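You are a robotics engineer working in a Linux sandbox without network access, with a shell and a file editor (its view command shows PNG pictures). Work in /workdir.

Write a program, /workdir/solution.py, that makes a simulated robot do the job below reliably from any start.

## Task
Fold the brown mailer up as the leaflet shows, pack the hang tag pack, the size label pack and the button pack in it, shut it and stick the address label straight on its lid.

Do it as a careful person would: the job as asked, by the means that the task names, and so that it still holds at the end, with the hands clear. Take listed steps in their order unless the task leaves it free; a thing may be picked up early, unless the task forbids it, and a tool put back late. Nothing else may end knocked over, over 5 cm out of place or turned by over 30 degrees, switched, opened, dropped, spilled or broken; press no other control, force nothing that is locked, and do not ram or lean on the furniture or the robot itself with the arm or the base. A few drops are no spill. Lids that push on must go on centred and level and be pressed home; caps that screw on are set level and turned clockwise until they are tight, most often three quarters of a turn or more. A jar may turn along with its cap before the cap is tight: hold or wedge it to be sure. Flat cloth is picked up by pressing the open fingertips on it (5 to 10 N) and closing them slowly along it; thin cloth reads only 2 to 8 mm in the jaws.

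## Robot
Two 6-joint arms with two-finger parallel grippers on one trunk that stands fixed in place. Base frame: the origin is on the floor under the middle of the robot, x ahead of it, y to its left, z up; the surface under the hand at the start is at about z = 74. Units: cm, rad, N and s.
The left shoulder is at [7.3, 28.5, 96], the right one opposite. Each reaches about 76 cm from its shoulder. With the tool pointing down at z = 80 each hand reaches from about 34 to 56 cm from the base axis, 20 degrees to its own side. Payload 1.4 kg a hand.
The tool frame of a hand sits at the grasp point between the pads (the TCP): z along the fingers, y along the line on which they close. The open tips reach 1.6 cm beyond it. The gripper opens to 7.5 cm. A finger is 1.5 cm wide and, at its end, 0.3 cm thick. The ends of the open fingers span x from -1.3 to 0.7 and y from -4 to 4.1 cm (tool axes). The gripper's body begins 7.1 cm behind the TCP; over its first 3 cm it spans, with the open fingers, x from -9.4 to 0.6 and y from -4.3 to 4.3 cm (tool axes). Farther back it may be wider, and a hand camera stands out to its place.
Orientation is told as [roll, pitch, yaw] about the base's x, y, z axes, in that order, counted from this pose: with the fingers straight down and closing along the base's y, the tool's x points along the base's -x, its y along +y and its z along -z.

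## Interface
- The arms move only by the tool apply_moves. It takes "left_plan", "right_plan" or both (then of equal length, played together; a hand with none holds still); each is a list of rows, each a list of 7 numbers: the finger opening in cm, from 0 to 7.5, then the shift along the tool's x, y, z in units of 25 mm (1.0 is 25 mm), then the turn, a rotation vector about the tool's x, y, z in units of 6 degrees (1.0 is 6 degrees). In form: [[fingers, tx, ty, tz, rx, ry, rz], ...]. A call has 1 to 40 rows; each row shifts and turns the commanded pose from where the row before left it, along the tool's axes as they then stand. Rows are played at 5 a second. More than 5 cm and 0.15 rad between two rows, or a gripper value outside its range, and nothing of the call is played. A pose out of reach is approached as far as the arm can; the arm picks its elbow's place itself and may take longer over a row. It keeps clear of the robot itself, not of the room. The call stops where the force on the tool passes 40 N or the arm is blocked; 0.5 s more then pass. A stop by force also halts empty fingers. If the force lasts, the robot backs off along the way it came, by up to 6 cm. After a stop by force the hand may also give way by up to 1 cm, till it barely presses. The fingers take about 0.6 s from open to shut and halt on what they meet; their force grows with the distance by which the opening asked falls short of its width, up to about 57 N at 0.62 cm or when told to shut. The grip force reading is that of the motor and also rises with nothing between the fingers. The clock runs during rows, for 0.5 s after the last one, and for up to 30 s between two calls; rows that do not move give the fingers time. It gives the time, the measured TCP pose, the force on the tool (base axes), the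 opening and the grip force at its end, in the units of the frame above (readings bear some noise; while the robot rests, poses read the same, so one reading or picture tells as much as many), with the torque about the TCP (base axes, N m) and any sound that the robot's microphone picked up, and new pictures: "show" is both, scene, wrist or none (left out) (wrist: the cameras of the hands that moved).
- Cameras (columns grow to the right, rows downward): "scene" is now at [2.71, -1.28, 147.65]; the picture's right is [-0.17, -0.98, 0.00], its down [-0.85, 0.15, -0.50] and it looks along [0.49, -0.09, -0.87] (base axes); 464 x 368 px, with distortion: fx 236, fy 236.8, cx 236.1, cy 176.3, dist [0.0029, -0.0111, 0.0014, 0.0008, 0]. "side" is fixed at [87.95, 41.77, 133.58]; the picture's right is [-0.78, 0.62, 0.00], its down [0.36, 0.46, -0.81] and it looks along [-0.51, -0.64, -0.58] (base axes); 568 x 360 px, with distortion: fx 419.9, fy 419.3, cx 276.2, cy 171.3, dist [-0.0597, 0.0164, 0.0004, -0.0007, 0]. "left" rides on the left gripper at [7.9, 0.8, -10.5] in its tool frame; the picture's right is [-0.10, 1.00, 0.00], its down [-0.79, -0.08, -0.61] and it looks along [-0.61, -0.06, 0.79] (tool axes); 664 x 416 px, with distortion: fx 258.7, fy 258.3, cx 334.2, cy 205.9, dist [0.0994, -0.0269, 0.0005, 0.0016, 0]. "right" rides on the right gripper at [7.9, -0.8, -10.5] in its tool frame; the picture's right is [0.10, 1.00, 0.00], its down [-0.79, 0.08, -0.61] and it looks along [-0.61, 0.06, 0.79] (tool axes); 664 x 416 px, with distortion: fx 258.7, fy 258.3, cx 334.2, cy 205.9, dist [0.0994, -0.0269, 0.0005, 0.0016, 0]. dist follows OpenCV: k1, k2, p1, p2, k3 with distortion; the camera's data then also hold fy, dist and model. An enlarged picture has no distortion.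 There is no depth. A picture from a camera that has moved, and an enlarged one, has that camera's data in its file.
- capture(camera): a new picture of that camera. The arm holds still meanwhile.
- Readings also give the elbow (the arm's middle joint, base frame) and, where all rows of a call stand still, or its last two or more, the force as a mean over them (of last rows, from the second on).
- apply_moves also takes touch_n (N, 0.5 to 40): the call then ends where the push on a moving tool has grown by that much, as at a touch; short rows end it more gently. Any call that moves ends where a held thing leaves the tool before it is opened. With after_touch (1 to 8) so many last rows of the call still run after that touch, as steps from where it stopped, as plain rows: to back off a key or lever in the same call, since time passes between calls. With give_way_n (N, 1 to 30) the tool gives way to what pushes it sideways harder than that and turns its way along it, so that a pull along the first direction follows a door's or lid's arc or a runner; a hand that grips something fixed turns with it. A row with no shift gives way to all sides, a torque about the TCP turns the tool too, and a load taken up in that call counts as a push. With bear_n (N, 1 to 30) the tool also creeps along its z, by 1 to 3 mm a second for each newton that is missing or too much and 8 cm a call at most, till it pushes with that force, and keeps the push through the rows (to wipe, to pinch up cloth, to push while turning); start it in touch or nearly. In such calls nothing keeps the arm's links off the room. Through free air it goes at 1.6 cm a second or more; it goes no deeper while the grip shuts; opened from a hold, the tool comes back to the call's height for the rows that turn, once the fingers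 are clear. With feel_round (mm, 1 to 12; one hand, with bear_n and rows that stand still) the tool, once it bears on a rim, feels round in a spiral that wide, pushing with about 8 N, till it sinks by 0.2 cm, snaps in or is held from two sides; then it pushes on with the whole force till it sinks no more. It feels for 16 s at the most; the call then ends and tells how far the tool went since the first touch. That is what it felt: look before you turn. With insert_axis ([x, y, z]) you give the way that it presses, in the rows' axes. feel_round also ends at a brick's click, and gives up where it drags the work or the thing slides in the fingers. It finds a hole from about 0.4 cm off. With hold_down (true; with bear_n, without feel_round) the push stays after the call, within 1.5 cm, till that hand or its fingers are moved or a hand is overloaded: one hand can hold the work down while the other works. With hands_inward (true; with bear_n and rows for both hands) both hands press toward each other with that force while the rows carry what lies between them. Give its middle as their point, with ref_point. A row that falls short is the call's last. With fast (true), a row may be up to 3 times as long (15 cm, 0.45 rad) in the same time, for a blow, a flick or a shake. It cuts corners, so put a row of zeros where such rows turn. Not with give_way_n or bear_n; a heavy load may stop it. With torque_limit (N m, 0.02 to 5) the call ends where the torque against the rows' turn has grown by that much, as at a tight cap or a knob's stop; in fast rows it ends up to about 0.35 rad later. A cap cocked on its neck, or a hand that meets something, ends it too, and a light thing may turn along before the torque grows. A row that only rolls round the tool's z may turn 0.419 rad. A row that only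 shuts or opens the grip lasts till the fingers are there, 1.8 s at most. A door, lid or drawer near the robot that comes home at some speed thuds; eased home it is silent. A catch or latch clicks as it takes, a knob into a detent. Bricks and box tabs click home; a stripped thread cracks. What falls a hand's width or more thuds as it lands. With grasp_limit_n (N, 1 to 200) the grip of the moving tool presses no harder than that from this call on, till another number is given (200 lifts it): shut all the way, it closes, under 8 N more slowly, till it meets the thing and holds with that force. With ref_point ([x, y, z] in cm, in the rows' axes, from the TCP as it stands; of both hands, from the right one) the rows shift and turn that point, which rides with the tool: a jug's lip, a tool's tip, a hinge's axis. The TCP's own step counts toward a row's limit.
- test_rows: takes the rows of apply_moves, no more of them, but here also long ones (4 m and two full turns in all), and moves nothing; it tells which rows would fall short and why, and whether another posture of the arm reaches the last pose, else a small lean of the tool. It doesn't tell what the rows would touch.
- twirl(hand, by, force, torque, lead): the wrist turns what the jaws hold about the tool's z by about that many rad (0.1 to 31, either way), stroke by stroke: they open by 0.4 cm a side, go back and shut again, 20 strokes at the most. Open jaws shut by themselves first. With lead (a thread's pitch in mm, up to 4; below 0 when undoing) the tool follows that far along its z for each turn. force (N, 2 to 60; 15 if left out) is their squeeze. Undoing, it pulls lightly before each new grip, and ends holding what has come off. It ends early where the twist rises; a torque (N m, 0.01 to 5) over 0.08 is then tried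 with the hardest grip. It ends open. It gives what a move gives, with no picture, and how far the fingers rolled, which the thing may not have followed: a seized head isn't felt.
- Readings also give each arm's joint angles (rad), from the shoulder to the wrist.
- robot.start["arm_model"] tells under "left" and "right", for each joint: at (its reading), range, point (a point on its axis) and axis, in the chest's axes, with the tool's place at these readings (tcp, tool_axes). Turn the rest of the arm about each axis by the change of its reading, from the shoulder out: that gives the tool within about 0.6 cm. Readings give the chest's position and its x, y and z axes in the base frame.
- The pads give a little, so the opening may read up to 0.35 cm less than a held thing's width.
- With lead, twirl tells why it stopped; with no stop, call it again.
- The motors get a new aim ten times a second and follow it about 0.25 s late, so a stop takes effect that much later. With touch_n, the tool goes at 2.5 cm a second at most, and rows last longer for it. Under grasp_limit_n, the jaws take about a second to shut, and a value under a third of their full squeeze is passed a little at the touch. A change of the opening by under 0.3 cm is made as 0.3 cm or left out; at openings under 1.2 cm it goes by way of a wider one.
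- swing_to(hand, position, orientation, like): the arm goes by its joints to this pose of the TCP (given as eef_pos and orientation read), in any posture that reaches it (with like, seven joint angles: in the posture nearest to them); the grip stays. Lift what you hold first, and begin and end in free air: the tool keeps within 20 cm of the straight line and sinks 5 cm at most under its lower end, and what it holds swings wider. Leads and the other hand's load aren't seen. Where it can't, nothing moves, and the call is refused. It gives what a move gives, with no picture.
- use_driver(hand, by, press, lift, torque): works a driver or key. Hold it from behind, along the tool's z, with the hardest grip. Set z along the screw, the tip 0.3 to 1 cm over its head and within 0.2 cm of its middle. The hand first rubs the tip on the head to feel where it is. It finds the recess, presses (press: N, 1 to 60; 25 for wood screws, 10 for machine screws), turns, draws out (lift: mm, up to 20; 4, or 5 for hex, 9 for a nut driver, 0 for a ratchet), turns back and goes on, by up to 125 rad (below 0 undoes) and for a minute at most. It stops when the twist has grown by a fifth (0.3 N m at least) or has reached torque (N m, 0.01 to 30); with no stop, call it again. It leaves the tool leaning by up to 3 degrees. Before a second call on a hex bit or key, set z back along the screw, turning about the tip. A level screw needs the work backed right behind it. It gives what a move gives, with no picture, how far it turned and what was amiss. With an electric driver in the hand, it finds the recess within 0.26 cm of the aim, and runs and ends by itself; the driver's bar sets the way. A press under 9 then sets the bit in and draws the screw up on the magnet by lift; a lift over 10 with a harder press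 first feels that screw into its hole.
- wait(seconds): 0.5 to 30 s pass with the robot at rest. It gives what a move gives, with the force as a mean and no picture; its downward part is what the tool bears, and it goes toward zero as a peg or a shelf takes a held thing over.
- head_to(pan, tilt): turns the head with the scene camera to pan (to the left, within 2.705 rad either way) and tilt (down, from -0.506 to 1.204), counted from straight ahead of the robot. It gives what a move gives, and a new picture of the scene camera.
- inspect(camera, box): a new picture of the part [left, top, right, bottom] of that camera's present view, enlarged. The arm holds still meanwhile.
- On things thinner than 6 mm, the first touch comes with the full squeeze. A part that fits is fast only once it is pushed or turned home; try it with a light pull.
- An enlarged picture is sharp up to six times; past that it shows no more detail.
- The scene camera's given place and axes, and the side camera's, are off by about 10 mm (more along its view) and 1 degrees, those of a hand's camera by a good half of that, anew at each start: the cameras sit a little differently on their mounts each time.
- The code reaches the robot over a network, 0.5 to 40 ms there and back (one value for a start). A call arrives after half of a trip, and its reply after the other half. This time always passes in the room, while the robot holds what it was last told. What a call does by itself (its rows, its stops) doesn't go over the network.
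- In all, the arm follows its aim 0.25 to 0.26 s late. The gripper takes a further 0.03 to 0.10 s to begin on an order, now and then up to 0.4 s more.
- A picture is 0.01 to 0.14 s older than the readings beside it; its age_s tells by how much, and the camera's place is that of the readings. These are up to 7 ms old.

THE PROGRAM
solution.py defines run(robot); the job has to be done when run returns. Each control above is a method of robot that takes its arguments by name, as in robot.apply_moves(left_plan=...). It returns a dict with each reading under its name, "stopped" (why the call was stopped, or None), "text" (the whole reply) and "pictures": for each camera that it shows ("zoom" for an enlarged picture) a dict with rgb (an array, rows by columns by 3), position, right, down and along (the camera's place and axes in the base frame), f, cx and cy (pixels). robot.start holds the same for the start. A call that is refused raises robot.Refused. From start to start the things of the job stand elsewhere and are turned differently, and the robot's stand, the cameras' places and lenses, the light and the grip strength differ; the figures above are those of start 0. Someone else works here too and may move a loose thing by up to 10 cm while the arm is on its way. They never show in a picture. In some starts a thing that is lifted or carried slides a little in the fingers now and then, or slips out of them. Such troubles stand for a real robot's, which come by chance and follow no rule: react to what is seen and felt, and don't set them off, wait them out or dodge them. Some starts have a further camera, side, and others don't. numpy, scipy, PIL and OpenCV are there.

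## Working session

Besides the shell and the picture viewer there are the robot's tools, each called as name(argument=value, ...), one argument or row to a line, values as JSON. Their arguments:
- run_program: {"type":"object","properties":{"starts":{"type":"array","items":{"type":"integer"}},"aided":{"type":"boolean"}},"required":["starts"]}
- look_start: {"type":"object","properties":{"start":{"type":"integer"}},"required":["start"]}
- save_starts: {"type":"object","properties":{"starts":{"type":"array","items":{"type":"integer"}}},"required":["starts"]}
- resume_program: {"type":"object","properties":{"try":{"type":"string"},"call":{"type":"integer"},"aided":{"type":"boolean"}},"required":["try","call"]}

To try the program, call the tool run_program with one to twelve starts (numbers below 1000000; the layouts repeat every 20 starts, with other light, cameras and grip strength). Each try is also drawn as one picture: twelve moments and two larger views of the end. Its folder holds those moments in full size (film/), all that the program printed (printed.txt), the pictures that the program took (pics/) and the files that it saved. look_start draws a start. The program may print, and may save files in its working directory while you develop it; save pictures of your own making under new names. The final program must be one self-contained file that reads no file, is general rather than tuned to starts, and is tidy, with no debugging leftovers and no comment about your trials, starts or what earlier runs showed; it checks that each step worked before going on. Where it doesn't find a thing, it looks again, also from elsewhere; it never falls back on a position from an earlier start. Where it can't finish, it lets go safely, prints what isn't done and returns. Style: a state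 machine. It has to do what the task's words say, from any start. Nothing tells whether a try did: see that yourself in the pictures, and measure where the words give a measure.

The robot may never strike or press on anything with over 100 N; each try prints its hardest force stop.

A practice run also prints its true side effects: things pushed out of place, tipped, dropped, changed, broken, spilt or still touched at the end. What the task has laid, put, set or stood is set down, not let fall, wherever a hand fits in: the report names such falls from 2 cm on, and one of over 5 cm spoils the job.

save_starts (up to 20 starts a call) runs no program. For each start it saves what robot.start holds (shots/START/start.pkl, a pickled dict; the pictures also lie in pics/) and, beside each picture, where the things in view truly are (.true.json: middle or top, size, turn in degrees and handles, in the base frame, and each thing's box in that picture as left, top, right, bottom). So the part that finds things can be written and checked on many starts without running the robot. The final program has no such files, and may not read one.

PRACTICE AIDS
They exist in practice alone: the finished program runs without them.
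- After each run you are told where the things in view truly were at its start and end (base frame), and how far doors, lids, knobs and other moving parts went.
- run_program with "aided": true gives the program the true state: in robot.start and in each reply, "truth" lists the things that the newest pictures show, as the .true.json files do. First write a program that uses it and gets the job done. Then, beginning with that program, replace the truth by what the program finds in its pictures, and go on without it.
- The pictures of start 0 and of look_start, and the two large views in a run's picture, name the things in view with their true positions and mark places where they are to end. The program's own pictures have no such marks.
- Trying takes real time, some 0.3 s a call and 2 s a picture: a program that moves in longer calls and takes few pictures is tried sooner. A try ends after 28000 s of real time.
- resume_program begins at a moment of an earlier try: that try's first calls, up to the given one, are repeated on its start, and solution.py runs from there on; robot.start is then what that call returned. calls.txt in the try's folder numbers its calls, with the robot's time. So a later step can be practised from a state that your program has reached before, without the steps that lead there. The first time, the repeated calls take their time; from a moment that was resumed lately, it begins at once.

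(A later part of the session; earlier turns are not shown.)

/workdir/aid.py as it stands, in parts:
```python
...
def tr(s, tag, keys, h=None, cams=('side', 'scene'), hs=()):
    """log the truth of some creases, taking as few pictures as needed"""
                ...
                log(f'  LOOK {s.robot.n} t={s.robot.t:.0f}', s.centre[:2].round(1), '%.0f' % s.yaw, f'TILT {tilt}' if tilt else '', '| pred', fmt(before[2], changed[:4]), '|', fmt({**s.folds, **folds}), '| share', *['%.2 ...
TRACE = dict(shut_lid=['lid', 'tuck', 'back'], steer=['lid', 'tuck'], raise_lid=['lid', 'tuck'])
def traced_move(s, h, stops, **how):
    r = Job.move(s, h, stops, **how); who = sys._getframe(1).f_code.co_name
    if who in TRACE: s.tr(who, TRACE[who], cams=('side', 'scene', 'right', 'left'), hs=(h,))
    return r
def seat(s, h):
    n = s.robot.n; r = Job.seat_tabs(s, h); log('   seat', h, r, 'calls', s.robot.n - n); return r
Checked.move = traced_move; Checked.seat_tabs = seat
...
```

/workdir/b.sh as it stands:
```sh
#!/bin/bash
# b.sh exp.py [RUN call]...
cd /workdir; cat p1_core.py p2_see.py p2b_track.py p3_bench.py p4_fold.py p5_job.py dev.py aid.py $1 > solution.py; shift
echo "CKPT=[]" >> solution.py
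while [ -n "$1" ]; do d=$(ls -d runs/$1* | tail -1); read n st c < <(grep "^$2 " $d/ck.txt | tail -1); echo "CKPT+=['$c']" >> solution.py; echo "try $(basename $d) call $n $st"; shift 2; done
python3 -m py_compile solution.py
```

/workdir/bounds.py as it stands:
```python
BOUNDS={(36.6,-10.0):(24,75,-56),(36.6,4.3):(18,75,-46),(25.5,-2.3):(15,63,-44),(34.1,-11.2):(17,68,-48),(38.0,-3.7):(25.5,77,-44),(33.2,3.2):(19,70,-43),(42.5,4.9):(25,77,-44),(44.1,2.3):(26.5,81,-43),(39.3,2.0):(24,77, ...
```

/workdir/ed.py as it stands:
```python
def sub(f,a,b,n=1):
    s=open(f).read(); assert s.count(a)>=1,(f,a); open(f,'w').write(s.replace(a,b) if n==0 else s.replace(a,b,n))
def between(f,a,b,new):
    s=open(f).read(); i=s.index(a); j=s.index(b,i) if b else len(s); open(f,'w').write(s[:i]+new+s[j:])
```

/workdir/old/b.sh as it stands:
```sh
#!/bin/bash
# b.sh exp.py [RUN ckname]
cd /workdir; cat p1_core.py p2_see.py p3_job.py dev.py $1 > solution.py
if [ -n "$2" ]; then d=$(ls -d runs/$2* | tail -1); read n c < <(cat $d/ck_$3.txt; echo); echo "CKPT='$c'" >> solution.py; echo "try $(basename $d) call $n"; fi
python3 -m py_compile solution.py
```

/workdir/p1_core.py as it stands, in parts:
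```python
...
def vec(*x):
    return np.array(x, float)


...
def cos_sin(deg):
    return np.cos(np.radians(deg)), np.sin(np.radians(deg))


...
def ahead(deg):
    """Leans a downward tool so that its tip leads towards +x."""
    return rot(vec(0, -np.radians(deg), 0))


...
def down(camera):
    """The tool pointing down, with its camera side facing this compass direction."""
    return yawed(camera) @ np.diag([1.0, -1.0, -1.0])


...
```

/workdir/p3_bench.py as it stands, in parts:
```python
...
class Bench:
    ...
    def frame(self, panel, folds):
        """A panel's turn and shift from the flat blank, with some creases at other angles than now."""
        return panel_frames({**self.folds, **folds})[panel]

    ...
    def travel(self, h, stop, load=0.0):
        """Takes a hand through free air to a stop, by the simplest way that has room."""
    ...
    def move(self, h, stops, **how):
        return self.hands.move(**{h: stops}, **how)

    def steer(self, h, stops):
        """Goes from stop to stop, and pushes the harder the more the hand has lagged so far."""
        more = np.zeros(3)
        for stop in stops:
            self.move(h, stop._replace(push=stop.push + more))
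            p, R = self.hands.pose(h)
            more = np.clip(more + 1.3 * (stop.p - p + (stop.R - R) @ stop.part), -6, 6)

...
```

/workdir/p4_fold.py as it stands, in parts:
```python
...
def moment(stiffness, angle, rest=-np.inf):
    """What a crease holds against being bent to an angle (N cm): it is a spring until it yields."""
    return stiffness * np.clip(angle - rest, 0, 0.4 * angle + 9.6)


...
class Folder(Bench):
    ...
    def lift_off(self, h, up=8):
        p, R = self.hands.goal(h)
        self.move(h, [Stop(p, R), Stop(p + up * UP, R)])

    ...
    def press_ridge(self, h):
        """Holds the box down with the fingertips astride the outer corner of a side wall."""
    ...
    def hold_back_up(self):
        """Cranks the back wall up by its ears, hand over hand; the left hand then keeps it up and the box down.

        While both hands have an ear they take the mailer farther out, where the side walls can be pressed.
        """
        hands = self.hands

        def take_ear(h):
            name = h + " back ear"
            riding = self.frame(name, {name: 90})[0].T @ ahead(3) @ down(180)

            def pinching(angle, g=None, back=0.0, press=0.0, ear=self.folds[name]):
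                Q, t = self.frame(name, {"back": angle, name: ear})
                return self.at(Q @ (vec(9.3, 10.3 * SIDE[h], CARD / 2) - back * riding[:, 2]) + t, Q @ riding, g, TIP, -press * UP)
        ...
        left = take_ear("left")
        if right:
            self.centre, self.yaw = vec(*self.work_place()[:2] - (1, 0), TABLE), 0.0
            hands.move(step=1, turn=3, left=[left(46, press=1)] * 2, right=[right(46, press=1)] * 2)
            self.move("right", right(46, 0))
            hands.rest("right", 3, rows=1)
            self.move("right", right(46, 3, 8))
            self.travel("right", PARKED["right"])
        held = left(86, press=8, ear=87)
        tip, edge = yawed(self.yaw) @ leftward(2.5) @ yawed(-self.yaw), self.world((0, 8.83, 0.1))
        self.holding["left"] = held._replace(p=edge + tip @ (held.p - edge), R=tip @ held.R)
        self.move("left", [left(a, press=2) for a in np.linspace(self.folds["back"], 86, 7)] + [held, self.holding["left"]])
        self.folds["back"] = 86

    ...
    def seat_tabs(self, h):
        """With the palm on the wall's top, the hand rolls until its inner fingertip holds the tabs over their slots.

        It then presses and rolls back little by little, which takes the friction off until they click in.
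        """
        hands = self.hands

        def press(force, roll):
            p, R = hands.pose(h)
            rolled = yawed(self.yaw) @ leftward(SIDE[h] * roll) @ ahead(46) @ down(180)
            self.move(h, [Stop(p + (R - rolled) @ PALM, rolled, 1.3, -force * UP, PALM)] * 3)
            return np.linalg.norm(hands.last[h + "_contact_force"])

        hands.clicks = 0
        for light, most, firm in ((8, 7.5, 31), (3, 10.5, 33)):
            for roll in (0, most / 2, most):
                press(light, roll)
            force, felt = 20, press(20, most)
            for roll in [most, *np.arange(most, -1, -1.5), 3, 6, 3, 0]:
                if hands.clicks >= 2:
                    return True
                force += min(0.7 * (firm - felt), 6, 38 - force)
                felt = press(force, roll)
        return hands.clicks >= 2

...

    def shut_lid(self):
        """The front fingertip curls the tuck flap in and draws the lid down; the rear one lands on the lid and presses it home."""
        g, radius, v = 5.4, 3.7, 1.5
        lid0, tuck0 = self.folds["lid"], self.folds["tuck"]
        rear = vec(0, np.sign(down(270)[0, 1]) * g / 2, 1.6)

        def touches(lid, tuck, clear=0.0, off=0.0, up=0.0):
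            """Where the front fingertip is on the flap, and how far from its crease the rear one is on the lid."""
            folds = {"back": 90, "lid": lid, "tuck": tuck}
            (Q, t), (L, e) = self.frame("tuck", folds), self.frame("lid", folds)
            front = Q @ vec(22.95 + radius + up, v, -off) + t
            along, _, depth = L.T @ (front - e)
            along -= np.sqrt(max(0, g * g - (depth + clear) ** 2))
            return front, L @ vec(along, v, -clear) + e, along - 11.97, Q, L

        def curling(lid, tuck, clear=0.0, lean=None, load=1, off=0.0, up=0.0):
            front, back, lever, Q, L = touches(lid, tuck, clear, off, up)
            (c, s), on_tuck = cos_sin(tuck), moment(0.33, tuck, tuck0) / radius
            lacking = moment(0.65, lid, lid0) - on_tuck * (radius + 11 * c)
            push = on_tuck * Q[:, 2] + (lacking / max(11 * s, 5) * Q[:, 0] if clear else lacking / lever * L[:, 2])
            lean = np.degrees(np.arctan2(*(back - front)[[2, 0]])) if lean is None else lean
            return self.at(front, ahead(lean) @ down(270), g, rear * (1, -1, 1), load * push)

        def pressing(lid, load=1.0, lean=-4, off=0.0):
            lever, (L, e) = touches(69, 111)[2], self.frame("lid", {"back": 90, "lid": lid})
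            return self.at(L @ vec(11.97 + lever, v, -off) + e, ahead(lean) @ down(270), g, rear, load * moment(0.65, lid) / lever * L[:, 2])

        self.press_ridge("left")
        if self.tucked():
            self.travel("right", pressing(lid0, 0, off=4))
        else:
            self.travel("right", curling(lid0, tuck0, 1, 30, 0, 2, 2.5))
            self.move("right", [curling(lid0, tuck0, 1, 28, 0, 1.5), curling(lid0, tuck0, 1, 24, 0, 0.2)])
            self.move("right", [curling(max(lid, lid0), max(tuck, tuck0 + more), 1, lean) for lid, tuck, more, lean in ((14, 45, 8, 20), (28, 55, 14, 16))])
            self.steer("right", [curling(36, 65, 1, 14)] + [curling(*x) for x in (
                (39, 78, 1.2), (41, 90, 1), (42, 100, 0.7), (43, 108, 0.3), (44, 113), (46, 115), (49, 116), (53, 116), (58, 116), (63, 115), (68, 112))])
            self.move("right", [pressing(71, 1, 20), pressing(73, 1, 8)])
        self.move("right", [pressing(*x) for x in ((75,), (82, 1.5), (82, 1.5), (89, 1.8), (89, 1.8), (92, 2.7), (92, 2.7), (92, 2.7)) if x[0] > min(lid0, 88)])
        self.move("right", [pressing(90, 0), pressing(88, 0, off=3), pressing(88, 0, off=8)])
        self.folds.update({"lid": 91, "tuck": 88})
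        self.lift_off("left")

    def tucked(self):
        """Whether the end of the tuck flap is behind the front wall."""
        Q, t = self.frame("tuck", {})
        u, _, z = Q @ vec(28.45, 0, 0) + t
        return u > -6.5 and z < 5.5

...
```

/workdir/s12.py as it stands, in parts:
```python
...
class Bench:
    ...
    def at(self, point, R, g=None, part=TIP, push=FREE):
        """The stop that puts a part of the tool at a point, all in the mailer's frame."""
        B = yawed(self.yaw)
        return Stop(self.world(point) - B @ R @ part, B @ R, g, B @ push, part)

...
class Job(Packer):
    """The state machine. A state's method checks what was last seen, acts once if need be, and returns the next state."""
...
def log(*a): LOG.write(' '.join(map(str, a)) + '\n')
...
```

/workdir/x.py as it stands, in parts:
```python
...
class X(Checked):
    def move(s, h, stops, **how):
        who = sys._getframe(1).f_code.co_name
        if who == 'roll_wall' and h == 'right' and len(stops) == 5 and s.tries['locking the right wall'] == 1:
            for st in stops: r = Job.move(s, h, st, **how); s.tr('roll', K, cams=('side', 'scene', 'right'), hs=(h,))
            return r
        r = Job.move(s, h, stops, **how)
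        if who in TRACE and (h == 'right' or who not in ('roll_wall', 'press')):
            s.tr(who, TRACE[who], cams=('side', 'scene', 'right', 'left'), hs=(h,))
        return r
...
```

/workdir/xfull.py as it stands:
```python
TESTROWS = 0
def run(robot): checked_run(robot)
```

run_program(
  starts=[9],
)

```text
start 9: the program ran to its end; ended at 4 s after 22 calls; force stops 0; side effects: none; picture: runs/120_start9/film.png
truly, at the start (base frame, cm): brown mailer middle [39.2, 0.7, 74.1], turned -84.0 degrees; hang tag pack middle [48.7, -31.8, 74.8], turned 155.0 degrees; brown mailer inside top [39.6, 0.7, 74.3], turned -84.0 degrees; size label pack middle [55.3, -17.5, 74.8], turned -117.0 degrees; button pack middle [30.2, -20.9, 74.8], turned -93.0 degrees; address label middle [50.1, 25.4, 81.5], turned -56.0 degrees; brown mailer left front ear middle [29.4, 10.7, 74.1], turned to -0.0 degrees (shut 90.0, open 0.0); brown mailer left outer wall middle [37.9, 12.6, 74.1], turned to -0.0 degrees (shut 90.0, open 0.0); brown mailer left wall top middle [37.5, 16.1, 74.1], turned to 0.0 degrees (shut 90.0, open 0.0); brown mailer right inner wall middle [41.2, -18.1, 74.1], turned to 0.0 degrees (shut 90.0, open 0.0); brown mailer front wall middle [30.4, -0.2, 74.1], turned to 0.0 degrees (shut 90.0, open 0.0); brown mailer left inner wall middle [37.1, 19.5, 74.1], turned to 0.0 degrees (shut 90.0, open 0.0); brown mailer right front ear middle [31.7, -11.2, 74.1], turned to -0.0 degrees (shut 90.0, open 0.0); brown mailer right wall top middle [40.8, -14.7, 74.1], turned to 0.0 degrees (shut 90.0, open 0.0); brown mailer right outer wall middle [40.4, -11.2, 74.1], turned to -0.0 degrees (shut 90.0, open 0.0); brown mailer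 left back ear middle [46.6, 12.5, 74.1], turned to 0.0 degrees (shut 90.0, open 0.0)
truly, at the end (base frame, cm): brown mailer middle [39.2, 0.7, 74.1], turned -84.0 degrees; hang tag pack middle [48.7, -31.8, 74.8], turned 155.0 degrees; brown mailer inside top [39.6, 0.7, 74.3], turned -84.0 degrees; size label pack middle [55.3, -17.5, 74.8], turned -117.0 degrees; button pack middle [30.2, -20.9, 74.8], turned -93.0 degrees; address label middle [50.1, 25.4, 81.5], turned -56.0 degrees; brown mailer left back ear middle [46.6, 12.5, 74.1], turned to 0.0 degrees (shut 90.0, open 0.0); brown mailer left outer wall middle [37.9, 12.6, 74.1], turned to -0.0 degrees (shut 90.0, open 0.0); brown mailer left wall top middle [37.5, 16.1, 74.1], turned to 0.0 degrees (shut 90.0, open 0.0); brown mailer right inner wall middle [41.2, -18.1, 74.1], turned to 0.0 degrees (shut 90.0, open 0.0); brown mailer left inner wall middle [37.1, 19.5, 74.1], turned to 0.0 degrees (shut 90.0, open 0.0); brown mailer right wall top middle [40.8, -14.7, 74.1], turned to 0.0 degrees (shut 90.0, open 0.0); brown mailer back wall middle [47.9, 1.6, 74.1], turned to -0.0 degrees (shut 90.0, open 0.0); brown mailer left lid wing middle [55.5, 12.5, 74.1], turned to 0.0 degrees (shut 90.0, open 0.0); brown mailer left front ear middle [29.4, 10.7, 74.1], turned to -0.0 degrees (shut 90.0, open 0.0); brown mailer right outer wall middle [40.4, -11.2, 74.1], turned to -0.0 degrees (shut 90.0, open 0.0)
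truly, parts that move: brown mailer left front ear turns from 90 (shut) to 0 (open) degrees: -0 at the start, -0 to -0 on the way, -0 at the end; brown mailer left outer wall turns from 90 (shut) to 0 (open) degrees: -0 at the start, -0 to -0 on the way, -0 at the end; brown mailer left wall top turns from 90 (shut) to 0 (open) degrees: 0 at the start, 0 to 0 on the way, 0 at the end; brown mailer right inner wall turns from 90 (shut) to 0 (open) degrees: 0 at the start, 0 to 0 on the way, 0 at the end; brown mailer front wall turns from 90 (shut) to 0 (open) degrees: 0 at the start, 0 to 0 on the way, 0 at the end; brown mailer left inner wall turns from 90 (shut) to 0 (open) degrees: 0 at the start, 0 to 0 on the way, 0 at the end; brown mailer right front ear turns from 90 (shut) to 0 (open) degrees: -0 at the start, -0 to -0 on the way, -0 at the end; brown mailer right wall top turns from 90 (shut) to 0 (open) degrees: 0 at the start, 0 to 0 on the way, 0 at the end
yaw [(3, 4.4, ''), (0, 4.8, ''), (-3, 5.2, ''), (-6, 5.2, ''), (-10, 5.6, ''), (-15, 5.2, '')]
x [(37, 4.8, ''), (42, 5.6, '')]
y [(-7, 4.4, ''), (-2, 5.6, '')]
ear [(4, 6.0, ''), (8, 6.8, '')]
tip [(0, 6.0, '')]
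roll [(0, 6.8, ''), (4, 6.0, ''), (10.5, 4.8, '')]
f [(0, 0.8, ''), (33, 99, '')]
hf [(0, 6.0, ''), (15, 4.0, '')]
```

```bash
cd /workdir && python3 - <<'E'
from ed import *
f='p4_fold.py'
sub(f,"held = left(86, press=8, ear=87)","held = left(86, press=8, ear=78)")
sub(f,"""        While both hands have an ear they take the mailer farther out, where the side walls can be pressed.
""","""        While both hands have an ear they take the mailer farther out, where the side walls can be pressed.
        The ear is held a little open, which keeps the left wrist out of the right one's way.
""")
sub(f,"((8, 7.5, 31), (3, 10.5, 33))","((8, 7.5, 30), (4, 7.5, 28), (3, 10.5, 33))")
sub(f,"[most, *np.arange(most, -1, -1.5), 3, 6, 3, 0]","[most, *np.arange(most, -1, -1.5), 0, 3, 0]")
sub(f,"6, 38 - force)","6, 45 - force)")
between(f,"    def shut_lid(self):","    def tucked(self):",'''    def shut_lid(self):
        """The front fingertip curls the tuck flap in and draws the lid down; the rear one lands on the lid and presses it home."""
        span, v, rear = 5.4, 1.5, np.sign(down(270)[0, 1])
        lid0, tuck0 = self.folds["lid"], self.folds["tuck"]

        def curling(lid, tuck, clear=0.0, lean=None, load=1, off=0.0, radius=3.7):
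            folds = {"back": 90, "lid": lid, "tuck": tuck}
            (Q, t), (L, e) = self.frame("tuck", folds), self.frame("lid", folds)
            front = Q @ vec(22.95 + radius, v, -off) + t
            along, _, depth = L.T @ (front - e)
            along -= np.sqrt(max(0, span ** 2 - (depth + clear) ** 2))
            (c, s), on_tuck = cos_sin(tuck), moment(0.33, tuck, tuck0) / radius
            lacking = moment(0.65, lid, lid0) - on_tuck * (radius + 11 * c)
            push = on_tuck * Q[:, 2] + (lacking / max(11 * s, 5) * Q[:, 0] if clear else lacking / (along - 11.97) * L[:, 2])
            if lean is None:
                lean = np.degrees(np.arctan2(*(L @ vec(along, v, -clear) + e - front)[[2, 0]]))
            return self.at(front, ahead(lean) @ down(270), span, vec(0, -rear * span / 2, 1.6), load * push)

        def pressing(lid, force, lean=-2, g=7.5, off=0.0):
            L, e = self.frame("lid", {"back": 90, "lid": lid})
            return self.at(L @ vec(17.4, v, -off) + e, ahead(lean) @ down(270), g, vec(0, rear * g / 2, 1.6), force * L[:, 2])

        self.press_ridge("left")
        if self.tucked():
            self.travel("right", pressing(lid0, 0, off=4))
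        else:
            self.travel("right", curling(lid0, tuck0, 1, 30, 0, 2, 6.2))
            self.move("right", [curling(lid0, tuck0, 1, 28, 0, 1.5), curling(lid0, tuck0, 1, 24, 0, 0.2)]
                      + [curling(max(lid, lid0), max(tuck, tuck0 + more), 1, lean) for lid, tuck, more, lean in ((14, 45, 8, 20), (28, 55, 14, 16))])
            curl = [(36, 65, 1, 14), (39, 78, 1.2), (41, 90, 1), (42, 100, 0.7), (43, 108, 0.3), (45, 113), (49, 114), (53, 114), (58, 114), (63, 113), (68, 111)]
            self.steer("right", [curling(*x) for x in curl] + [curling(71, 109, radius=3.2)] + [curling(73, 107, radius=2.9)] * 3)
            self.move("right", [pressing(*x) for x in ((74, 8, 12, 6.1), (75, 8, 10, 6.5), (76, 8, 7, 7), (77, 8, 3), (77, 8, 3))])
        self.move("right", [pressing(*x) for x in ((79, 8), (83, 9), (83, 9), (89, 11), (89, 11), (92, 16), (92, 16), (92, 16)) if x[0] > min(lid0, 88)])
        self.move("right", [pressing(90, 0), pressing(88, 0, off=3), pressing(88, 0, off=8)])
        self.folds.update({"lid": 91, "tuck": 88})
        self.lift_off("left")

''')
f='aid.py'
sub(f,"TRACE = dict(shut_lid=['lid', 'tuck', 'back'], steer=['lid', 'tuck'], raise_lid=['lid', 'tuck'])","TRACE = dict(shut_lid=['lid', 'tuck'], steer=['lid', 'tuck']); FELT = []")
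sub(f,"    if who in TRACE: s.tr(","    if who == 'press': FELT.append(f\"{-stops[0].push[2]:.0f}/{np.linalg.norm(s.hands.last[h + '_contact_force']):.0f}\")\n    if who in TRACE: s.tr(")
sub(f,"n = s.robot.n; r = Job.seat_tabs(s, h); log('   seat', h, r, 'calls', s.robot.n - n); return r","""n = s.robot.n; FELT.clear(); r = None
    try: r = Job.seat_tabs(s, h); return r
    finally: log('   seat', h, r, 'calls', s.robot.n - n, *FELT)""")
sub(f,"cams=('side', 'scene', 'right', 'left'), hs=(h,))","cams=('side', 'scene', 'right'), hs=(h,))")
E
sed -n 1,200p dry.py | head -70
```

```text
from off import *
from bounds import BOUNDS
import traceback
class Fake:
    class Refused(Exception): pass
    def __init__(s,n): s.start=start(n); s.n=0; s.rows=0; s.held=None
    def reply(s):
        H=s.job.hands; r=dict(s.start); r.update(text='click click',stopped=None)
        for h in SIDE:
            p,R=H.arm[h].chain(H.want[h])[:2]
            r[h+'_eef_pos']=p; r[h+'_orientation']=Rotation.from_matrix(R@down(180).T).as_euler('xyz'); r[h+'_joint angles']=np.insert(H.want[h],2,0); r[h+'_grip_width']=max(H.opening[h],s.held or 0)
        s.n+=1; return r
    def apply_moves(s,**k): s.rows+=len(k.get('left_plan') or k['right_plan']); return s.reply()
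    def swing_to(s,**k): return s.reply()
class Dry(Job):
    def __init__(s,n):
        r=Fake(n%20); r.job=s; Job.__init__(s,r); T={}; seed=n; n%=20
        for f in glob.glob(f'shots/{n}/pics/*.true.json'): T.update({t['name']:t for t in json.load(open(f))['things']})
        t=T['brown mailer']; s.centre=vec(*t['centre'][:2],74); s.yaw=t['yaw']+90
        s.packs={k:(vec(*T[k]['centre']),T[k]['yaw']) for k in PACKS}; s.label=vec(*T['address label']['centre']),T['address label']['yaw']+90
        f,l,w=BOUNDS[tuple(t['centre'][:2])]; s.table_front,s.wall,s.leaflet=f,w,np.linspace((l,-25,0),(l,25,0),40); s.state=State.PLACE; s.notes=[]
        if seed>=20:
            rg=np.random.default_rng(seed); s.packs={}
            for k in PACKS:
                while True:
                    c=vec(rg.uniform(max(22,f+5),min(l-4,70)),rg.uniform(w+6.5,-13),74.8); y=rg.uniform(-180,180)
                    if blank_gap(vec(*s.centre[:2],s.yaw),block(c,y,PACKS[k].size,1.5))>1.5 and all(np.linalg.norm(c-o[0])>10.5 for o in s.packs.values()): break
                s.packs[k]=c,y
            s.first=dict(s.packs)
        sol=s.hands.solve
        def solve(h,p,R,seed):
            q,miss=s.hands.arm[h].solve(p,R,seed)
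            if miss>0.15: s.note(f'miss {h} {miss:.1f}',1)
            return sol(h,p,R,seed)
        s.hands.solve=solve
        play=s.hands.play
        def pl(tracks,*a):
            for h,t in tracks.items():
                pr=min(s.hands.arm[h].platform_room(a_[0]+a_[1]) for a_ in t)
                if pr<2: s.note(f'PLAT {h} {pr:.1f}',1)
                j=max(np.abs(b[0]-a_[0]).max() for a_,b in zip(t,t[1:]))
                if j>0.6 and sys._getframe(1).f_code.co_name=='move': s.note(f'jump {h} {j:.1f}',1)
            return play(tracks,*a)
        s.hands.play=pl
        sw=s.hands.swing
        def swing(h,route,g):
            st=s.hands.want[h]; legs=[np.linspace(a,b,12)[1:] for a,b in zip([st]+route,route)]
            c=s.clearance(h,np.vstack(legs),g,s.obstacles()); c0=s.clearance(h,[st],g,s.obstacles()); c1=s.clearance(h,route[-1:],g,s.obstacles())
            if c<0.3: s.note(f'tight {h} {c:.1f} (start {c0:.1f} end {c1:.1f})',1)
            return sw(h,route,g)
        s.hands.swing=swing
    def note(s,t,k=0):
        names=[f.name for f in traceback.extract_stack() if f.filename[:2] in('p4','p5') and f.name not in('run',)]
        t='/'.join(names[1:3] or names)+' '+t
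        if not s.notes or s.notes[-1][:len(t)-4]!=t[:-4]: s.notes.append(t)
    def look(s,*c):
        for h in SIDE: s.travel(h,LOOKOUT[h])
    def find_packs(s,n): s.park()
    def find_label(s): s.park()
    def hand_view(s,h): pass
    def overview(s): pass
    def close_up(s,*a): pass
    def check_held(s,n): pass
    def in_box(s,*a): return True
    def label_on_lid(s,v): return 0,0
    def slide_blank(s,way): s.note(f'slide {way[0]} -> {way[-1]}'); Job.slide_blank(s,way)
    def shift_pack(s,n,way): r=Job.shift_pack(s,n,way); s.note(f'shift {n[:4]} {r} {s.packs[n][0][:2].round()}'); return r
    def draw_pack_in(s,n):
        r=Job.draw_pack_in(s,n); c,y=s.packs[n]
        if r: d=(s.hands.goal('right')[0]+s.hands.goal('right')[1]@TIP-c)*(1,1,0); s.packs[n]=c+7*unit(d),y; s.note('drawn')
```

```bash
cd /workdir && timeout 500 python3 dry.py 15 16 2>&1 | cut -c1-250 | tail -20; ./b.sh xfull.py
```

```text
== 15 DONE [39.5 -4.5 74. ] calls 429 rows 2338 cpu 7
     moved_to_place/<genexpr> PLAT right 1.7; moved_to_place/<genexpr> shift hang True [ 28. -34.]; set_front PLAT right 1.9; pack/take_pack PLAT right 1.8; stick_label PLAT left 1.3; stick_label tight left 0.1 (start 0.2 end 10.2)
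== 16 DONE [39.5 -4.5 74. ] calls 441 rows 2372 cpu 9
     moved_to_place/<genexpr> shift hang True [ 55. -24.]; moved_to_place/<genexpr> shift butt True [ 30. -34.]; set_front PLAT right 1.9; pack/take_pack tight right -1.3 (start 6.3 end 0.4); stick_label PLAT left 1.3; stick_label tight left 0.1 (sta
```

run_program(
  starts=[135,136,138,139,141,140,142,147,131,133,134,137],
  aided=true,
)

```text
start 135: the program ran to its end; ended at 910 s after 633 calls; force stops 0; side effects: none; picture: runs/121_start135/film.png
truly, at the start (base frame, cm): brown mailer middle [31.3, -1.1, 74.1], turned -94.0 degrees; hang tag pack middle [40.5, -29.0, 74.8], turned -95.0 degrees; brown mailer inside top [31.7, -1.2, 74.3], turned -94.0 degrees; size label pack middle [49.7, -23.5, 74.8], turned 9.0 degrees; button pack middle [56.5, -35.0, 74.8], turned 73.0 degrees; address label middle [52.9, 27.6, 81.5], turned -66.0 degrees; brown mailer front wall middle [22.6, -0.5, 74.1], turned to 0.0 degrees (shut 90.0, open 0.0); brown mailer left front ear middle [23.5, 10.5, 74.1], turned to -0.0 degrees (shut 90.0, open 0.0); brown mailer left outer wall middle [32.2, 10.8, 74.1], turned to -0.0 degrees (shut 90.0, open 0.0); brown mailer left wall top middle [32.5, 14.3, 74.1], turned to 0.0 degrees (shut 90.0, open 0.0); brown mailer back wall middle [40.1, -1.8, 74.1], turned to -0.0 degrees (shut 90.0, open 0.0); brown mailer left back ear middle [40.8, 9.2, 74.1], turned to 0.0 degrees (shut 90.0, open 0.0); brown mailer left inner wall middle [32.7, 17.7, 74.1], turned to 0.0 degrees (shut 90.0, open 0.0); brown mailer right front ear middle [21.9, -11.4, 74.1], turned to -0.0 degrees (shut 90.0, open 0.0); brown mailer right inner wall middle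 [29.9, -20.0, 74.1], turned to 0.0 degrees (shut 90.0, open 0.0); brown mailer right outer wall middle [30.4, -13.1, 74.1], turned to -0.0 degrees (shut 90.0, open 0.0)
truly, at the end (base frame, cm): brown mailer middle [41.4, -2.9, 74.1], turned -92.0 degrees; hang tag pack middle [29.7, -41.4, 74.8], turned 1.0 degrees; brown mailer inside top [41.8, -2.9, 74.3], turned -92.0 degrees; size label pack middle [49.7, -23.5, 74.8], turned 9.0 degrees; button pack middle [56.5, -35.0, 74.8], turned 73.0 degrees; address label middle [52.9, 27.6, 81.5], turned -66.0 degrees; brown mailer right lid wing middle [47.0, -13.1, 86.0], turned to 0.4 degrees (shut 90.0, open 0.0); brown mailer right wall top middle [41.2, -11.4, 80.5], turned to 87.4 degrees (shut 90.0, open 0.0); brown mailer left lid wing middle [47.6, 7.0, 86.0], turned to -0.7 degrees (shut 90.0, open 0.0); brown mailer left wall top middle [41.6, 5.6, 80.5], turned to 86.5 degrees (shut 90.0, open 0.0); brown mailer right front ear middle [38.0, -11.3, 77.2], turned to 89.5 degrees (shut 90.0, open 0.0); brown mailer left front ear middle [38.5, 5.7, 77.2], turned to 89.5 degrees (shut 90.0, open 0.0); brown mailer right outer wall middle [41.2, -11.7, 77.3], turned to 89.6 degrees (shut 90.0, open 0.0); brown mailer right inner wall middle [41.2, -11.0, 77.4], turned to 92.0 degrees (shut 90.0, open 0.0); brown mailer tuck flap middle [47.5, -3.0, 94.2], turned to -0.0 degrees (shut 90.0, open 0.0); brown mailer left outer wall middle [41.6, 6.0, 77.3], turned to 89.6 degrees (shut 90.0, open 0.0)
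truly, parts that move: brown mailer front wall turns from 90 (shut) to 0 (open) degrees: 0 at the start, 0 to 145.5 on the way, 89.2 at the end; brown mailer left front ear turns from 90 (shut) to 0 (open) degrees: -0 at the start, -24.3 to 90.1 on the way, 89.5 at the end; brown mailer left outer wall turns from 90 (shut) to 0 (open) degrees: -0 at the start, -0.5 to 90.4 on the way, 89.6 at the end; brown mailer left wall top turns from 90 (shut) to 0 (open) degrees: 0 at the start, -0.1 to 87.2 on the way, 86.5 at the end; brown mailer back wall turns from 90 (shut) to 0 (open) degrees: -0 at the start, -0.1 to 89.1 on the way, 89.1 at the end; brown mailer left back ear turns from 90 (shut) to 0 (open) degrees: 0 at the start, 0 to 160.8 on the way, 89.5 at the end; brown mailer left inner wall turns from 90 (shut) to 0 (open) degrees: 0 at the start, -0.1 to 126.8 on the way, 92.9 at the end; brown mailer right front ear turns from 90 (shut) to 0 (open) degrees: -0 at the start, -24.3 to 101.6 on the way, 89.5 at the end

start 136: the program ran to its end; ended at 1203 s after 854 calls; force stops 0; side effects: none; picture: runs/121_start136/film.png
truly, at the start (base frame, cm): brown mailer middle [38.9, 0.1, 74.1], turned -74.0 degrees; hang tag pack middle [60.8, -13.8, 74.8], turned -13.0 degrees; brown mailer inside top [39.3, 0.2, 74.3], turned -74.0 degrees; size label pack middle [53.7, -36.6, 74.8], turned -85.0 degrees; button pack middle [36.2, -25.5, 74.8], turned -64.0 degrees; address label middle [54.8, 28.9, 81.5], turned -74.0 degrees; yellow t-shirt middle [41.0, 52.3, 76.6], its own corners (two of the hem, then the upper outer ends) [[46.6, 56.8, 76.0], [46.3, 53.6, 74.5], [40.7, 55.1, 74.5], [46.4, 41.9, 74.5]], the middle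 of its top edge [37.6, 50.7, 74.8], 23% lying open; brown mailer right front ear middle [33.7, -12.9, 74.1], turned to -0.0 degrees (shut 90.0, open 0.0); brown mailer right inner wall middle [44.3, -18.0, 74.1], turned to 0.0 degrees (shut 90.0, open 0.0); brown mailer right wall top middle [43.3, -14.7, 74.1], turned to 0.0 degrees (shut 90.0, open 0.0); brown mailer right outer wall middle [42.3, -11.4, 74.1], turned to -0.0 degrees (shut 90.0, open 0.0); shirt tray middle [52.0, 51.5, 76.0], turned -90.0 degrees; brown mailer front wall middle [30.5, -2.4, 74.1], turned to 0.0 degrees (shut 90.0, open 0.0); brown mailer right back ear middle [50.4, -8.0, 74.1], turned to 0.0 degrees (shut 90.0, open 0.0); red t-shirt middle [63.5, 52.2, 76.7], its own corners (two of the hem, then the upper outer ends) [[72.4, 54.2, 74.6], [65.4, 60.1, 75.9], [58.0, 61.0, 75.5], [67.0, 42.1, 74.5]], the middle of its top edge [52.8, 55.5, 75.8], 24% lying open; label feeder middle [58.9, 30.1, 77.7], turned -74.0 degrees
truly, at the end (base frame, cm): brown mailer middle [40.9, -5.2, 74.1], turned -93.0 degrees; address label middle [41.6, -7.6, 80.4], turned -93.0 degrees; brown mailer right wall top middle [40.4, -13.7, 80.5], turned to 75.4 degrees (shut 90.0, open 0.0); brown mailer right front ear middle [37.2, -13.5, 77.2], turned to 89.5 degrees (shut 90.0, open 0.0); brown mailer left wall top middle [41.3, 3.3, 80.5], turned to 77.8 degrees (shut 90.0, open 0.0); brown mailer right outer wall middle [40.3, -14.0, 77.3], turned to 89.7 degrees (shut 90.0, open 0.0); brown mailer right lid wing middle [40.5, -12.8, 77.9], turned to 92.5 degrees (shut 90.0, open 0.0); brown mailer right inner wall middle [40.4, -13.3, 77.5], turned to 103.7 degrees (shut 90.0, open 0.0);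 brown mailer left front ear middle [38.2, 3.5, 77.2], turned to 89.5 degrees (shut 90.0, open 0.0); brown mailer left outer wall middle [41.4, 3.7, 77.3], turned to 89.7 degrees (shut 90.0, open 0.0); brown mailer left inner wall middle [41.3, 2.9, 77.5], turned to 101.4 degrees (shut 90.0, open 0.0); brown mailer left lid wing middle [41.4, 2.4, 77.9], turned to 92.5 degrees (shut 90.0, open 0.0); brown mailer lid middle [40.9, -5.2, 80.2], turned to 91.4 degrees (shut 90.0, open 0.0); brown mailer front wall middle [35.2, -4.8, 77.3], turned to 89.4 degrees (shut 90.0, open 0.0); brown mailer tuck flap middle [35.5, -4.9, 77.2], turned to 88.2 degrees (shut 90.0, open 0.0); brown mailer back wall middle [46.4, -5.5, 77.3], turned to 91.0 degrees (shut 90.0, open 0.0)
truly, parts that move: brown mailer right front ear turns from 90 (shut) to 0 (open) degrees: -0 at the start, -24.4 to 101.5 on the way, 89.5 at the end; brown mailer right inner wall turns from 90 (shut) to 0 (open) degrees: 0 at the start, 0 to 123.9 on the way, 103.7 at the end; brown mailer right wall top turns from 90 (shut) to 0 (open) degrees: 0 at the start, -0.7 to 80 on the way, 75.4 at the end; brown mailer right outer wall turns from 90 (shut) to 0 (open) degrees: -0 at the start, -0.1 to 91.2 on the way, 89.7 at the end; brown mailer front wall turns from 90 (shut) to 0 (open) degrees: 0 at the start, 0 to 145.5 on the way, 89.4 at the end; brown mailer right back ear turns from 90 (shut) to 0 (open) degrees: 0 at the start, 0 to 162.8 on the way, 89.5 at the end; brown mailer left inner wall turns from 90 (shut) to 0 (open) degrees: 0 at the start, 0 to 126.4 on the way, 101.4 at the end; brown mailer left wall top turns from 90 (shut) to 0 (open) degrees: 0 at the start, -0.9 to 79.7 on the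 way, 77.8 at the end

start 138: the program ran to its end; ended at 1342 s after 938 calls; force stops 0; side effects: address is still touched; picture: runs/121_start138/film.png
truly, at the start (base frame, cm): brown mailer middle [33.7, 3.9, 74.1], turned -97.0 degrees; hang tag pack middle [46.3, -34.6, 74.8], turned 18.0 degrees; brown mailer inside top [34.1, 3.8, 74.3], turned -97.0 degrees; size label pack middle [53.3, -19.7, 74.8], turned -31.0 degrees; button pack middle [35.5, -38.2, 74.8], turned -109.0 degrees; address label middle [50.9, 26.5, 81.5], turned -91.0 degrees; brown mailer left outer wall middle [35.1, 15.8, 74.1], turned to -0.0 degrees (shut 90.0, open 0.0); brown mailer front wall middle [25.0, 4.9, 74.1], turned to 0.0 degrees (shut 90.0, open 0.0); brown mailer left front ear middle [26.4, 15.8, 74.1], turned to -0.0 degrees (shut 90.0, open 0.0); brown mailer left wall top middle [35.6, 19.2, 74.1], turned to 0.0 degrees (shut 90.0, open 0.0); brown mailer back wall middle [42.4, 2.8, 74.1], turned to -0.0 degrees (shut 90.0, open 0.0); brown mailer right inner wall middle [31.3, -14.9, 74.1], turned to 0.0 degrees (shut 90.0, open 0.0); brown mailer left back ear middle [43.6, 13.7, 74.1], turned to 0.0 degrees (shut 90.0, open 0.0); brown mailer right wall top middle [31.7, -11.5, 74.1], turned to 0.0 degrees (shut 90.0, open 0.0); brown mailer left inner wall middle [36.0, 22.6, 74.1], turned to 0.0 degrees (shut 90.0, open 0.0); brown mailer right outer wall middle [32.2, -8.0, 74.1], turned to -0.0 degrees (shut 90.0, open 0.0)
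truly, at the end (base frame, cm): brown mailer middle [43.7, -2.9, 74.1], turned -92.0 degrees; address label middle [31.2, 15.0, 93.8], turned -58.0 degrees; brown mailer right wall top middle [43.4, -11.4, 80.5], turned to 79.4 degrees (shut 90.0, open 0.0); brown mailer left wall top middle [43.9, 5.6, 80.5], turned to 78.2 degrees (shut 90.0, open 0.0); brown mailer right front ear middle [40.3, -11.3, 77.2], turned to 89.5 degrees (shut 90.0, open 0.0); brown mailer left front ear middle [40.7, 5.7, 77.2], turned to 89.5 degrees (shut 90.0, open 0.0); brown mailer right outer wall middle [43.4, -11.8, 77.3], turned to 89.7 degrees (shut 90.0, open 0.0); brown mailer right inner wall middle [43.4, -11.0, 77.5], turned to 99.8 degrees (shut 90.0, open 0.0); brown mailer right lid wing middle [43.6, -10.4, 78.0], turned to 95.7 degrees (shut 90.0, open 0.0); brown mailer left outer wall middle [43.9, 5.9, 77.3], turned to 89.7 degrees (shut 90.0, open 0.0); brown mailer left lid wing middle [44.0, 4.6, 78.0], turned to 95.4 degrees (shut 90.0, open 0.0); brown mailer left inner wall middle [43.9, 5.2, 77.5], turned to 101.0 degrees (shut 90.0, open 0.0); brown mailer front wall middle [38.0, -2.8, 77.3], turned to 89.3 degrees (shut 90.0, open 0.0); brown mailer tuck flap middle [38.3, -2.8, 77.3], turned to 88.6 degrees (shut 90.0, open 0.0); brown mailer lid middle [43.7, -2.9, 80.3], turned to 91.0 degrees (shut 90.0, open 0.0); label feeder middle [55.2, 26.4, 77.7], turned -91.0 degrees
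truly, parts that move: brown mailer left outer wall turns from 90 (shut) to 0 (open) degrees: -0 at the start, -0.1 to 90.4 on the way, 89.7 at the end; brown mailer front wall turns from 90 (shut) to 0 (open) degrees: 0 at the start, 0 to 144.8 on the way, 89.3 at the end; brown mailer left front ear turns from 90 (shut) to 0 (open) degrees: -0 at the start, -22.4 to 90.1 on the way, 89.5 at the end; brown mailer left wall top turns from 90 (shut) to 0 (open) degrees: 0 at the start, -0.7 to 80.4 on the way, 78.2 at the end; brown mailer back wall turns from 90 (shut) to 0 (open) degrees: -0 at the start, -0 to 91.2 on the way, 90.8 at the end; brown mailer right inner wall turns from 90 (shut) to 0 (open) degrees: 0 at the start, -0.6 to 122.7 on the way, 99.8 at the end; brown mailer left back ear turns from 90 (shut) to 0 (open) degrees: 0 at the start, 0 to 163.4 on the way, 90 at the end; brown mailer right wall top turns from 90 (shut) to 0 (open) degrees: 0 at the start, -0.5 to 81.8 on the way, 79.4 at the end

start 139: the program ran to its end; ended at 1243 s after 871 calls; force stops 0; side effects: none; picture: runs/121_start139/film.png
truly, at the start (base frame, cm): brown mailer middle [34.7, -0.9, 74.1], turned -70.0 degrees; hang tag pack middle [54.9, -34.7, 74.8], turned 83.0 degrees; brown mailer inside top [35.1, -0.8, 74.3], turned -70.0 degrees; size label pack middle [45.6, -31.8, 74.8], turned 4.0 degrees; button pack middle [55.1, -15.5, 74.8], turned 143.0 degrees; address label middle [49.0, 27.0, 81.5], turned -93.0 degrees; brown mailer left front ear middle [22.8, 6.5, 74.1], turned to -0.0 degrees (shut 90.0, open 0.0); brown mailer left outer wall middle [30.7, 10.4, 74.1], turned to -0.0 degrees (shut 90.0, open 0.0); brown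 mailer front wall middle [26.4, -3.9, 74.1], turned to 0.0 degrees (shut 90.0, open 0.0); brown mailer left wall top middle [29.5, 13.7, 74.1], turned to 0.0 degrees (shut 90.0, open 0.0); brown mailer left inner wall middle [28.3, 16.9, 74.1], turned to 0.0 degrees (shut 90.0, open 0.0); brown mailer left back ear middle [39.2, 12.3, 74.1], turned to 0.0 degrees (shut 90.0, open 0.0); brown mailer back wall middle [43.0, 2.0, 74.1], turned to -0.0 degrees (shut 90.0, open 0.0); brown mailer right front ear middle [30.2, -14.2, 74.1], turned to -0.0 degrees (shut 90.0, open 0.0); brown mailer right inner wall middle [41.0, -18.8, 74.1], turned to 0.0 degrees (shut 90.0, open 0.0); brown mailer right wall top middle [39.9, -15.5, 74.1], turned to 0.0 degrees (shut 90.0, open 0.0)
truly, at the end (base frame, cm): brown mailer middle [40.5, -7.0, 74.1], turned -94.0 degrees; address label middle [41.3, -9.3, 80.4], turned -94.0 degrees; brown mailer right wall top middle [40.0, -15.5, 80.5], turned to 76.8 degrees (shut 90.0, open 0.0); brown mailer right front ear middle [36.8, -15.3, 77.2], turned to 89.5 degrees (shut 90.0, open 0.0); brown mailer left wall top middle [41.0, 1.5, 80.5], turned to 82.6 degrees (shut 90.0, open 0.0); brown mailer right outer wall middle [39.9, -15.8, 77.3], turned to 89.7 degrees (shut 90.0, open 0.0); brown mailer right inner wall middle [40.0, -15.1, 77.5], turned to 102.4 degrees (shut 90.0, open 0.0); brown mailer right lid wing middle [40.1, -14.5, 77.9], turned to 95.1 degrees (shut 90.0, open 0.0); brown mailer left front ear middle [37.9, 1.7, 77.2], turned to 89.5 degrees (shut 90.0, open 0.0); brown mailer left outer wall middle [41.1, 1.8, 77.3], turned to 89.6 degrees (shut 90.0, open 0.0); brown mailer left inner wall middle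 [41.0, 1.1, 77.4], turned to 96.7 degrees (shut 90.0, open 0.0); brown mailer left lid wing middle [41.1, 0.5, 77.9], turned to 94.5 degrees (shut 90.0, open 0.0); brown mailer lid middle [40.5, -7.0, 80.2], turned to 91.3 degrees (shut 90.0, open 0.0); brown mailer front wall middle [34.8, -6.6, 77.3], turned to 89.3 degrees (shut 90.0, open 0.0); brown mailer tuck flap middle [35.1, -6.7, 77.2], turned to 88.2 degrees (shut 90.0, open 0.0); brown mailer back wall middle [46.1, -7.4, 77.3], turned to 91.1 degrees (shut 90.0, open 0.0)
truly, parts that move: brown mailer left front ear turns from 90 (shut) to 0 (open) degrees: -0 at the start, -24.9 to 90 on the way, 89.5 at the end; brown mailer left outer wall turns from 90 (shut) to 0 (open) degrees: -0 at the start, -0.1 to 90.6 on the way, 89.6 at the end; brown mailer front wall turns from 90 (shut) to 0 (open) degrees: 0 at the start, 0 to 145.7 on the way, 89.3 at the end; brown mailer left wall top turns from 90 (shut) to 0 (open) degrees: 0 at the start, -0.7 to 83.6 on the way, 82.6 at the end; brown mailer left inner wall turns from 90 (shut) to 0 (open) degrees: 0 at the start, -0.1 to 127.8 on the way, 96.7 at the end; brown mailer left back ear turns from 90 (shut) to 0 (open) degrees: 0 at the start, 0 to 164.3 on the way, 89.7 at the end; brown mailer back wall turns from 90 (shut) to 0 (open) degrees: -0 at the start, -0.1 to 91.2 on the way, 91.1 at the end; brown mailer right front ear turns from 90 (shut) to 0 (open) degrees: -0 at the start, -24.9 to 102 on the way, 89.5 at the end

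start 141: the program ran to its end; ended at 1228 s after 634 calls; force stops 0; side effects: none; picture: runs/121_start141/film.png
truly, at the start (base frame, cm): brown mailer middle [36.6, 4.3, 74.1], turned -87.0 degrees; hang tag pack middle [54.5, -18.2, 74.8], turned 172.0 degrees; brown mailer inside top [37.0, 4.3, 74.3], turned -87.0 degrees; size label pack middle [40.6, -36.2, 74.8], turned -42.0 degrees; button pack middle [58.3, -32.1, 74.8], turned 170.0 degrees; address label middle [49.5, 27.3, 81.5], turned -107.0 degrees; brown mailer right inner wall middle [37.6, -14.6, 74.1], turned to 0.0 degrees (shut 90.0, open 0.0); brown mailer front wall middle [27.9, 3.8, 74.1], turned to 0.0 degrees (shut 90.0, open 0.0); brown mailer right wall top middle [37.4, -11.2, 74.1], turned to 0.0 degrees (shut 90.0, open 0.0); brown mailer left front ear middle [27.4, 14.8, 74.1], turned to -0.0 degrees (shut 90.0, open 0.0); brown mailer left outer wall middle [36.0, 16.3, 74.1], turned to -0.0 degrees (shut 90.0, open 0.0); brown mailer right outer wall middle [37.2, -7.7, 74.1], turned to -0.0 degrees (shut 90.0, open 0.0); brown mailer left wall top middle [35.9, 19.7, 74.1], turned to 0.0 degrees (shut 90.0, open 0.0); brown mailer right front ear middle [28.5, -7.1, 74.1], turned to -0.0 degrees (shut 90.0, open 0.0); brown mailer back wall middle [45.4, 4.7, 74.1], turned to -0.0 degrees (shut 90.0, open 0.0); brown mailer left back ear middle [44.7, 15.7, 74.1], turned to 0.0 degrees (shut 90.0, open 0.0)
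truly, at the end (base frame, cm): brown mailer middle [35.1, -2.6, 76.5], turned -101.0 degrees; hang tag pack middle [54.4, -23.0, 74.8], turned -180.0 degrees; brown mailer inside top [35.5, -2.7, 76.4], turned -101.0 degrees; size label pack middle [40.6, -36.2, 74.8], turned -42.0 degrees; button pack middle [58.3, -32.1, 74.8], turned 170.0 degrees; address label middle [49.5, 27.3, 81.5], turned -107.0 degrees; brown mailer right inner wall middle [34.4, -19.3, 82.0], turned to 28.4 degrees (shut 90.0, open 0.0); brown mailer left inner wall middle [41.0, 11.5, 83.4], turned to 32.1 degrees (shut 90.0, open 0.0); brown mailer left front ear middle [34.7, 6.4, 81.2], turned to 82.3 degrees (shut 90.0, open 0.0); brown mailer right wall top middle [33.6, -17.3, 79.4], turned to 2.2 degrees (shut 90.0, open 0.0); brown mailer left wall top middle [39.5, 10.6, 80.4], turned to 0.8 degrees (shut 90.0, open 0.0); brown mailer right front ear middle [31.4, -10.9, 81.2], turned to 83.6 degrees (shut 90.0, open 0.0); brown mailer right outer wall middle [33.5, -14.2, 77.8], turned to 28.6 degrees (shut 90.0, open 0.0); brown mailer left outer wall middle [38.1, 8.2, 78.3], turned to 40.9 degrees (shut 90.0, open 0.0); brown mailer front wall middle [30.7, -1.8, 81.8], turned to 78.0 degrees (shut 90.0, open 0.0); brown mailer right back ear middle [41.3, -13.5, 76.4], turned to 65.4 degrees (shut 90.0, open 0.0)
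truly, parts that move: brown mailer right inner wall turns from 90 (shut) to 0 (open) degrees: 0 at the start, -0.3 to 78.3 on the way, 28.4 at the end; brown mailer front wall turns from 90 (shut) to 0 (open) degrees: 0 at the start, 0 to 146.2 on the way, 78 at the end; brown mailer right wall top turns from 90 (shut) to 0 (open) degrees: 0 at the start, 0 to 10 on the way, 2.2 at the end; brown mailer left front ear turns from 90 (shut) to 0 (open) degrees: -0 at the start, -26.4 to 95.5 on the way, 82.3 at the end; brown mailer left outer wall turns from 90 (shut) to 0 (open) degrees: -0 at the start, -0.1 to 91.4 on the way, 40.9 at the end; brown mailer right outer wall turns from 90 (shut) to 0 (open) degrees: -0 at the start, -0.8 to 88.3 on the way, 28.6 at the end; brown mailer left wall top turns from 90 (shut) to 0 (open) degrees: 0 at the start, -1 to 5.4 on the way, 0.8 at the end; brown mailer right front ear turns from 90 (shut) to 0 (open) degrees: -0 at the start, -26.4 to 108 on the way, 83.6 at the end

start 140: the program ran to its end; ended at 1200 s after 658 calls; force stops 1, the hardest at 40 N; side effects: none; picture: runs/121_start140/film.png
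truly, at the start (base frame, cm): brown mailer middle [36.6, -10.0, 74.1], turned -100.0 degrees; hang tag pack middle [48.3, -44.8, 74.8], turned -17.0 degrees; brown mailer inside top [37.0, -10.1, 74.3], turned -100.0 degrees; size label pack middle [51.9, -33.3, 74.8], turned 96.0 degrees; button pack middle [41.6, -34.4, 74.8], turned -129.0 degrees; address label middle [55.2, 16.0, 81.5], turned -66.0 degrees; brown mailer right inner wall middle [33.2, -28.6, 74.1], turned to 0.0 degrees (shut 90.0, open 0.0); brown mailer left front ear middle [30.0, 2.4, 74.1], turned to -0.0 degrees (shut 90.0, open 0.0); brown mailer right wall top middle [33.8, -25.2, 74.1], turned to 0.0 degrees (shut 90.0, open 0.0); brown mailer right outer wall middle [34.4, -21.8, 74.1], turned to -0.0 degrees (shut 90.0, open 0.0); brown mailer front wall middle [28.0, -8.4, 74.1], turned to 0.0 degrees (shut 90.0, open 0.0); brown mailer right front ear middle [26.1, -19.3, 74.1], turned to -0.0 degrees (shut 90.0, open 0.0); brown mailer left outer wall middle [38.8, 1.8, 74.1], turned to -0.0 degrees (shut 90.0, open 0.0); brown mailer left wall top middle [39.4, 5.2, 74.1], turned to 0.0 degrees (shut 90.0, open 0.0); brown mailer right back ear middle [43.1, -22.4, 74.1], turned to 0.0 degrees (shut 90.0, open 0.0); brown mailer left inner wall middle [40.0, 8.6, 74.1], turned to 0.0 degrees (shut 90.0, open 0.0)
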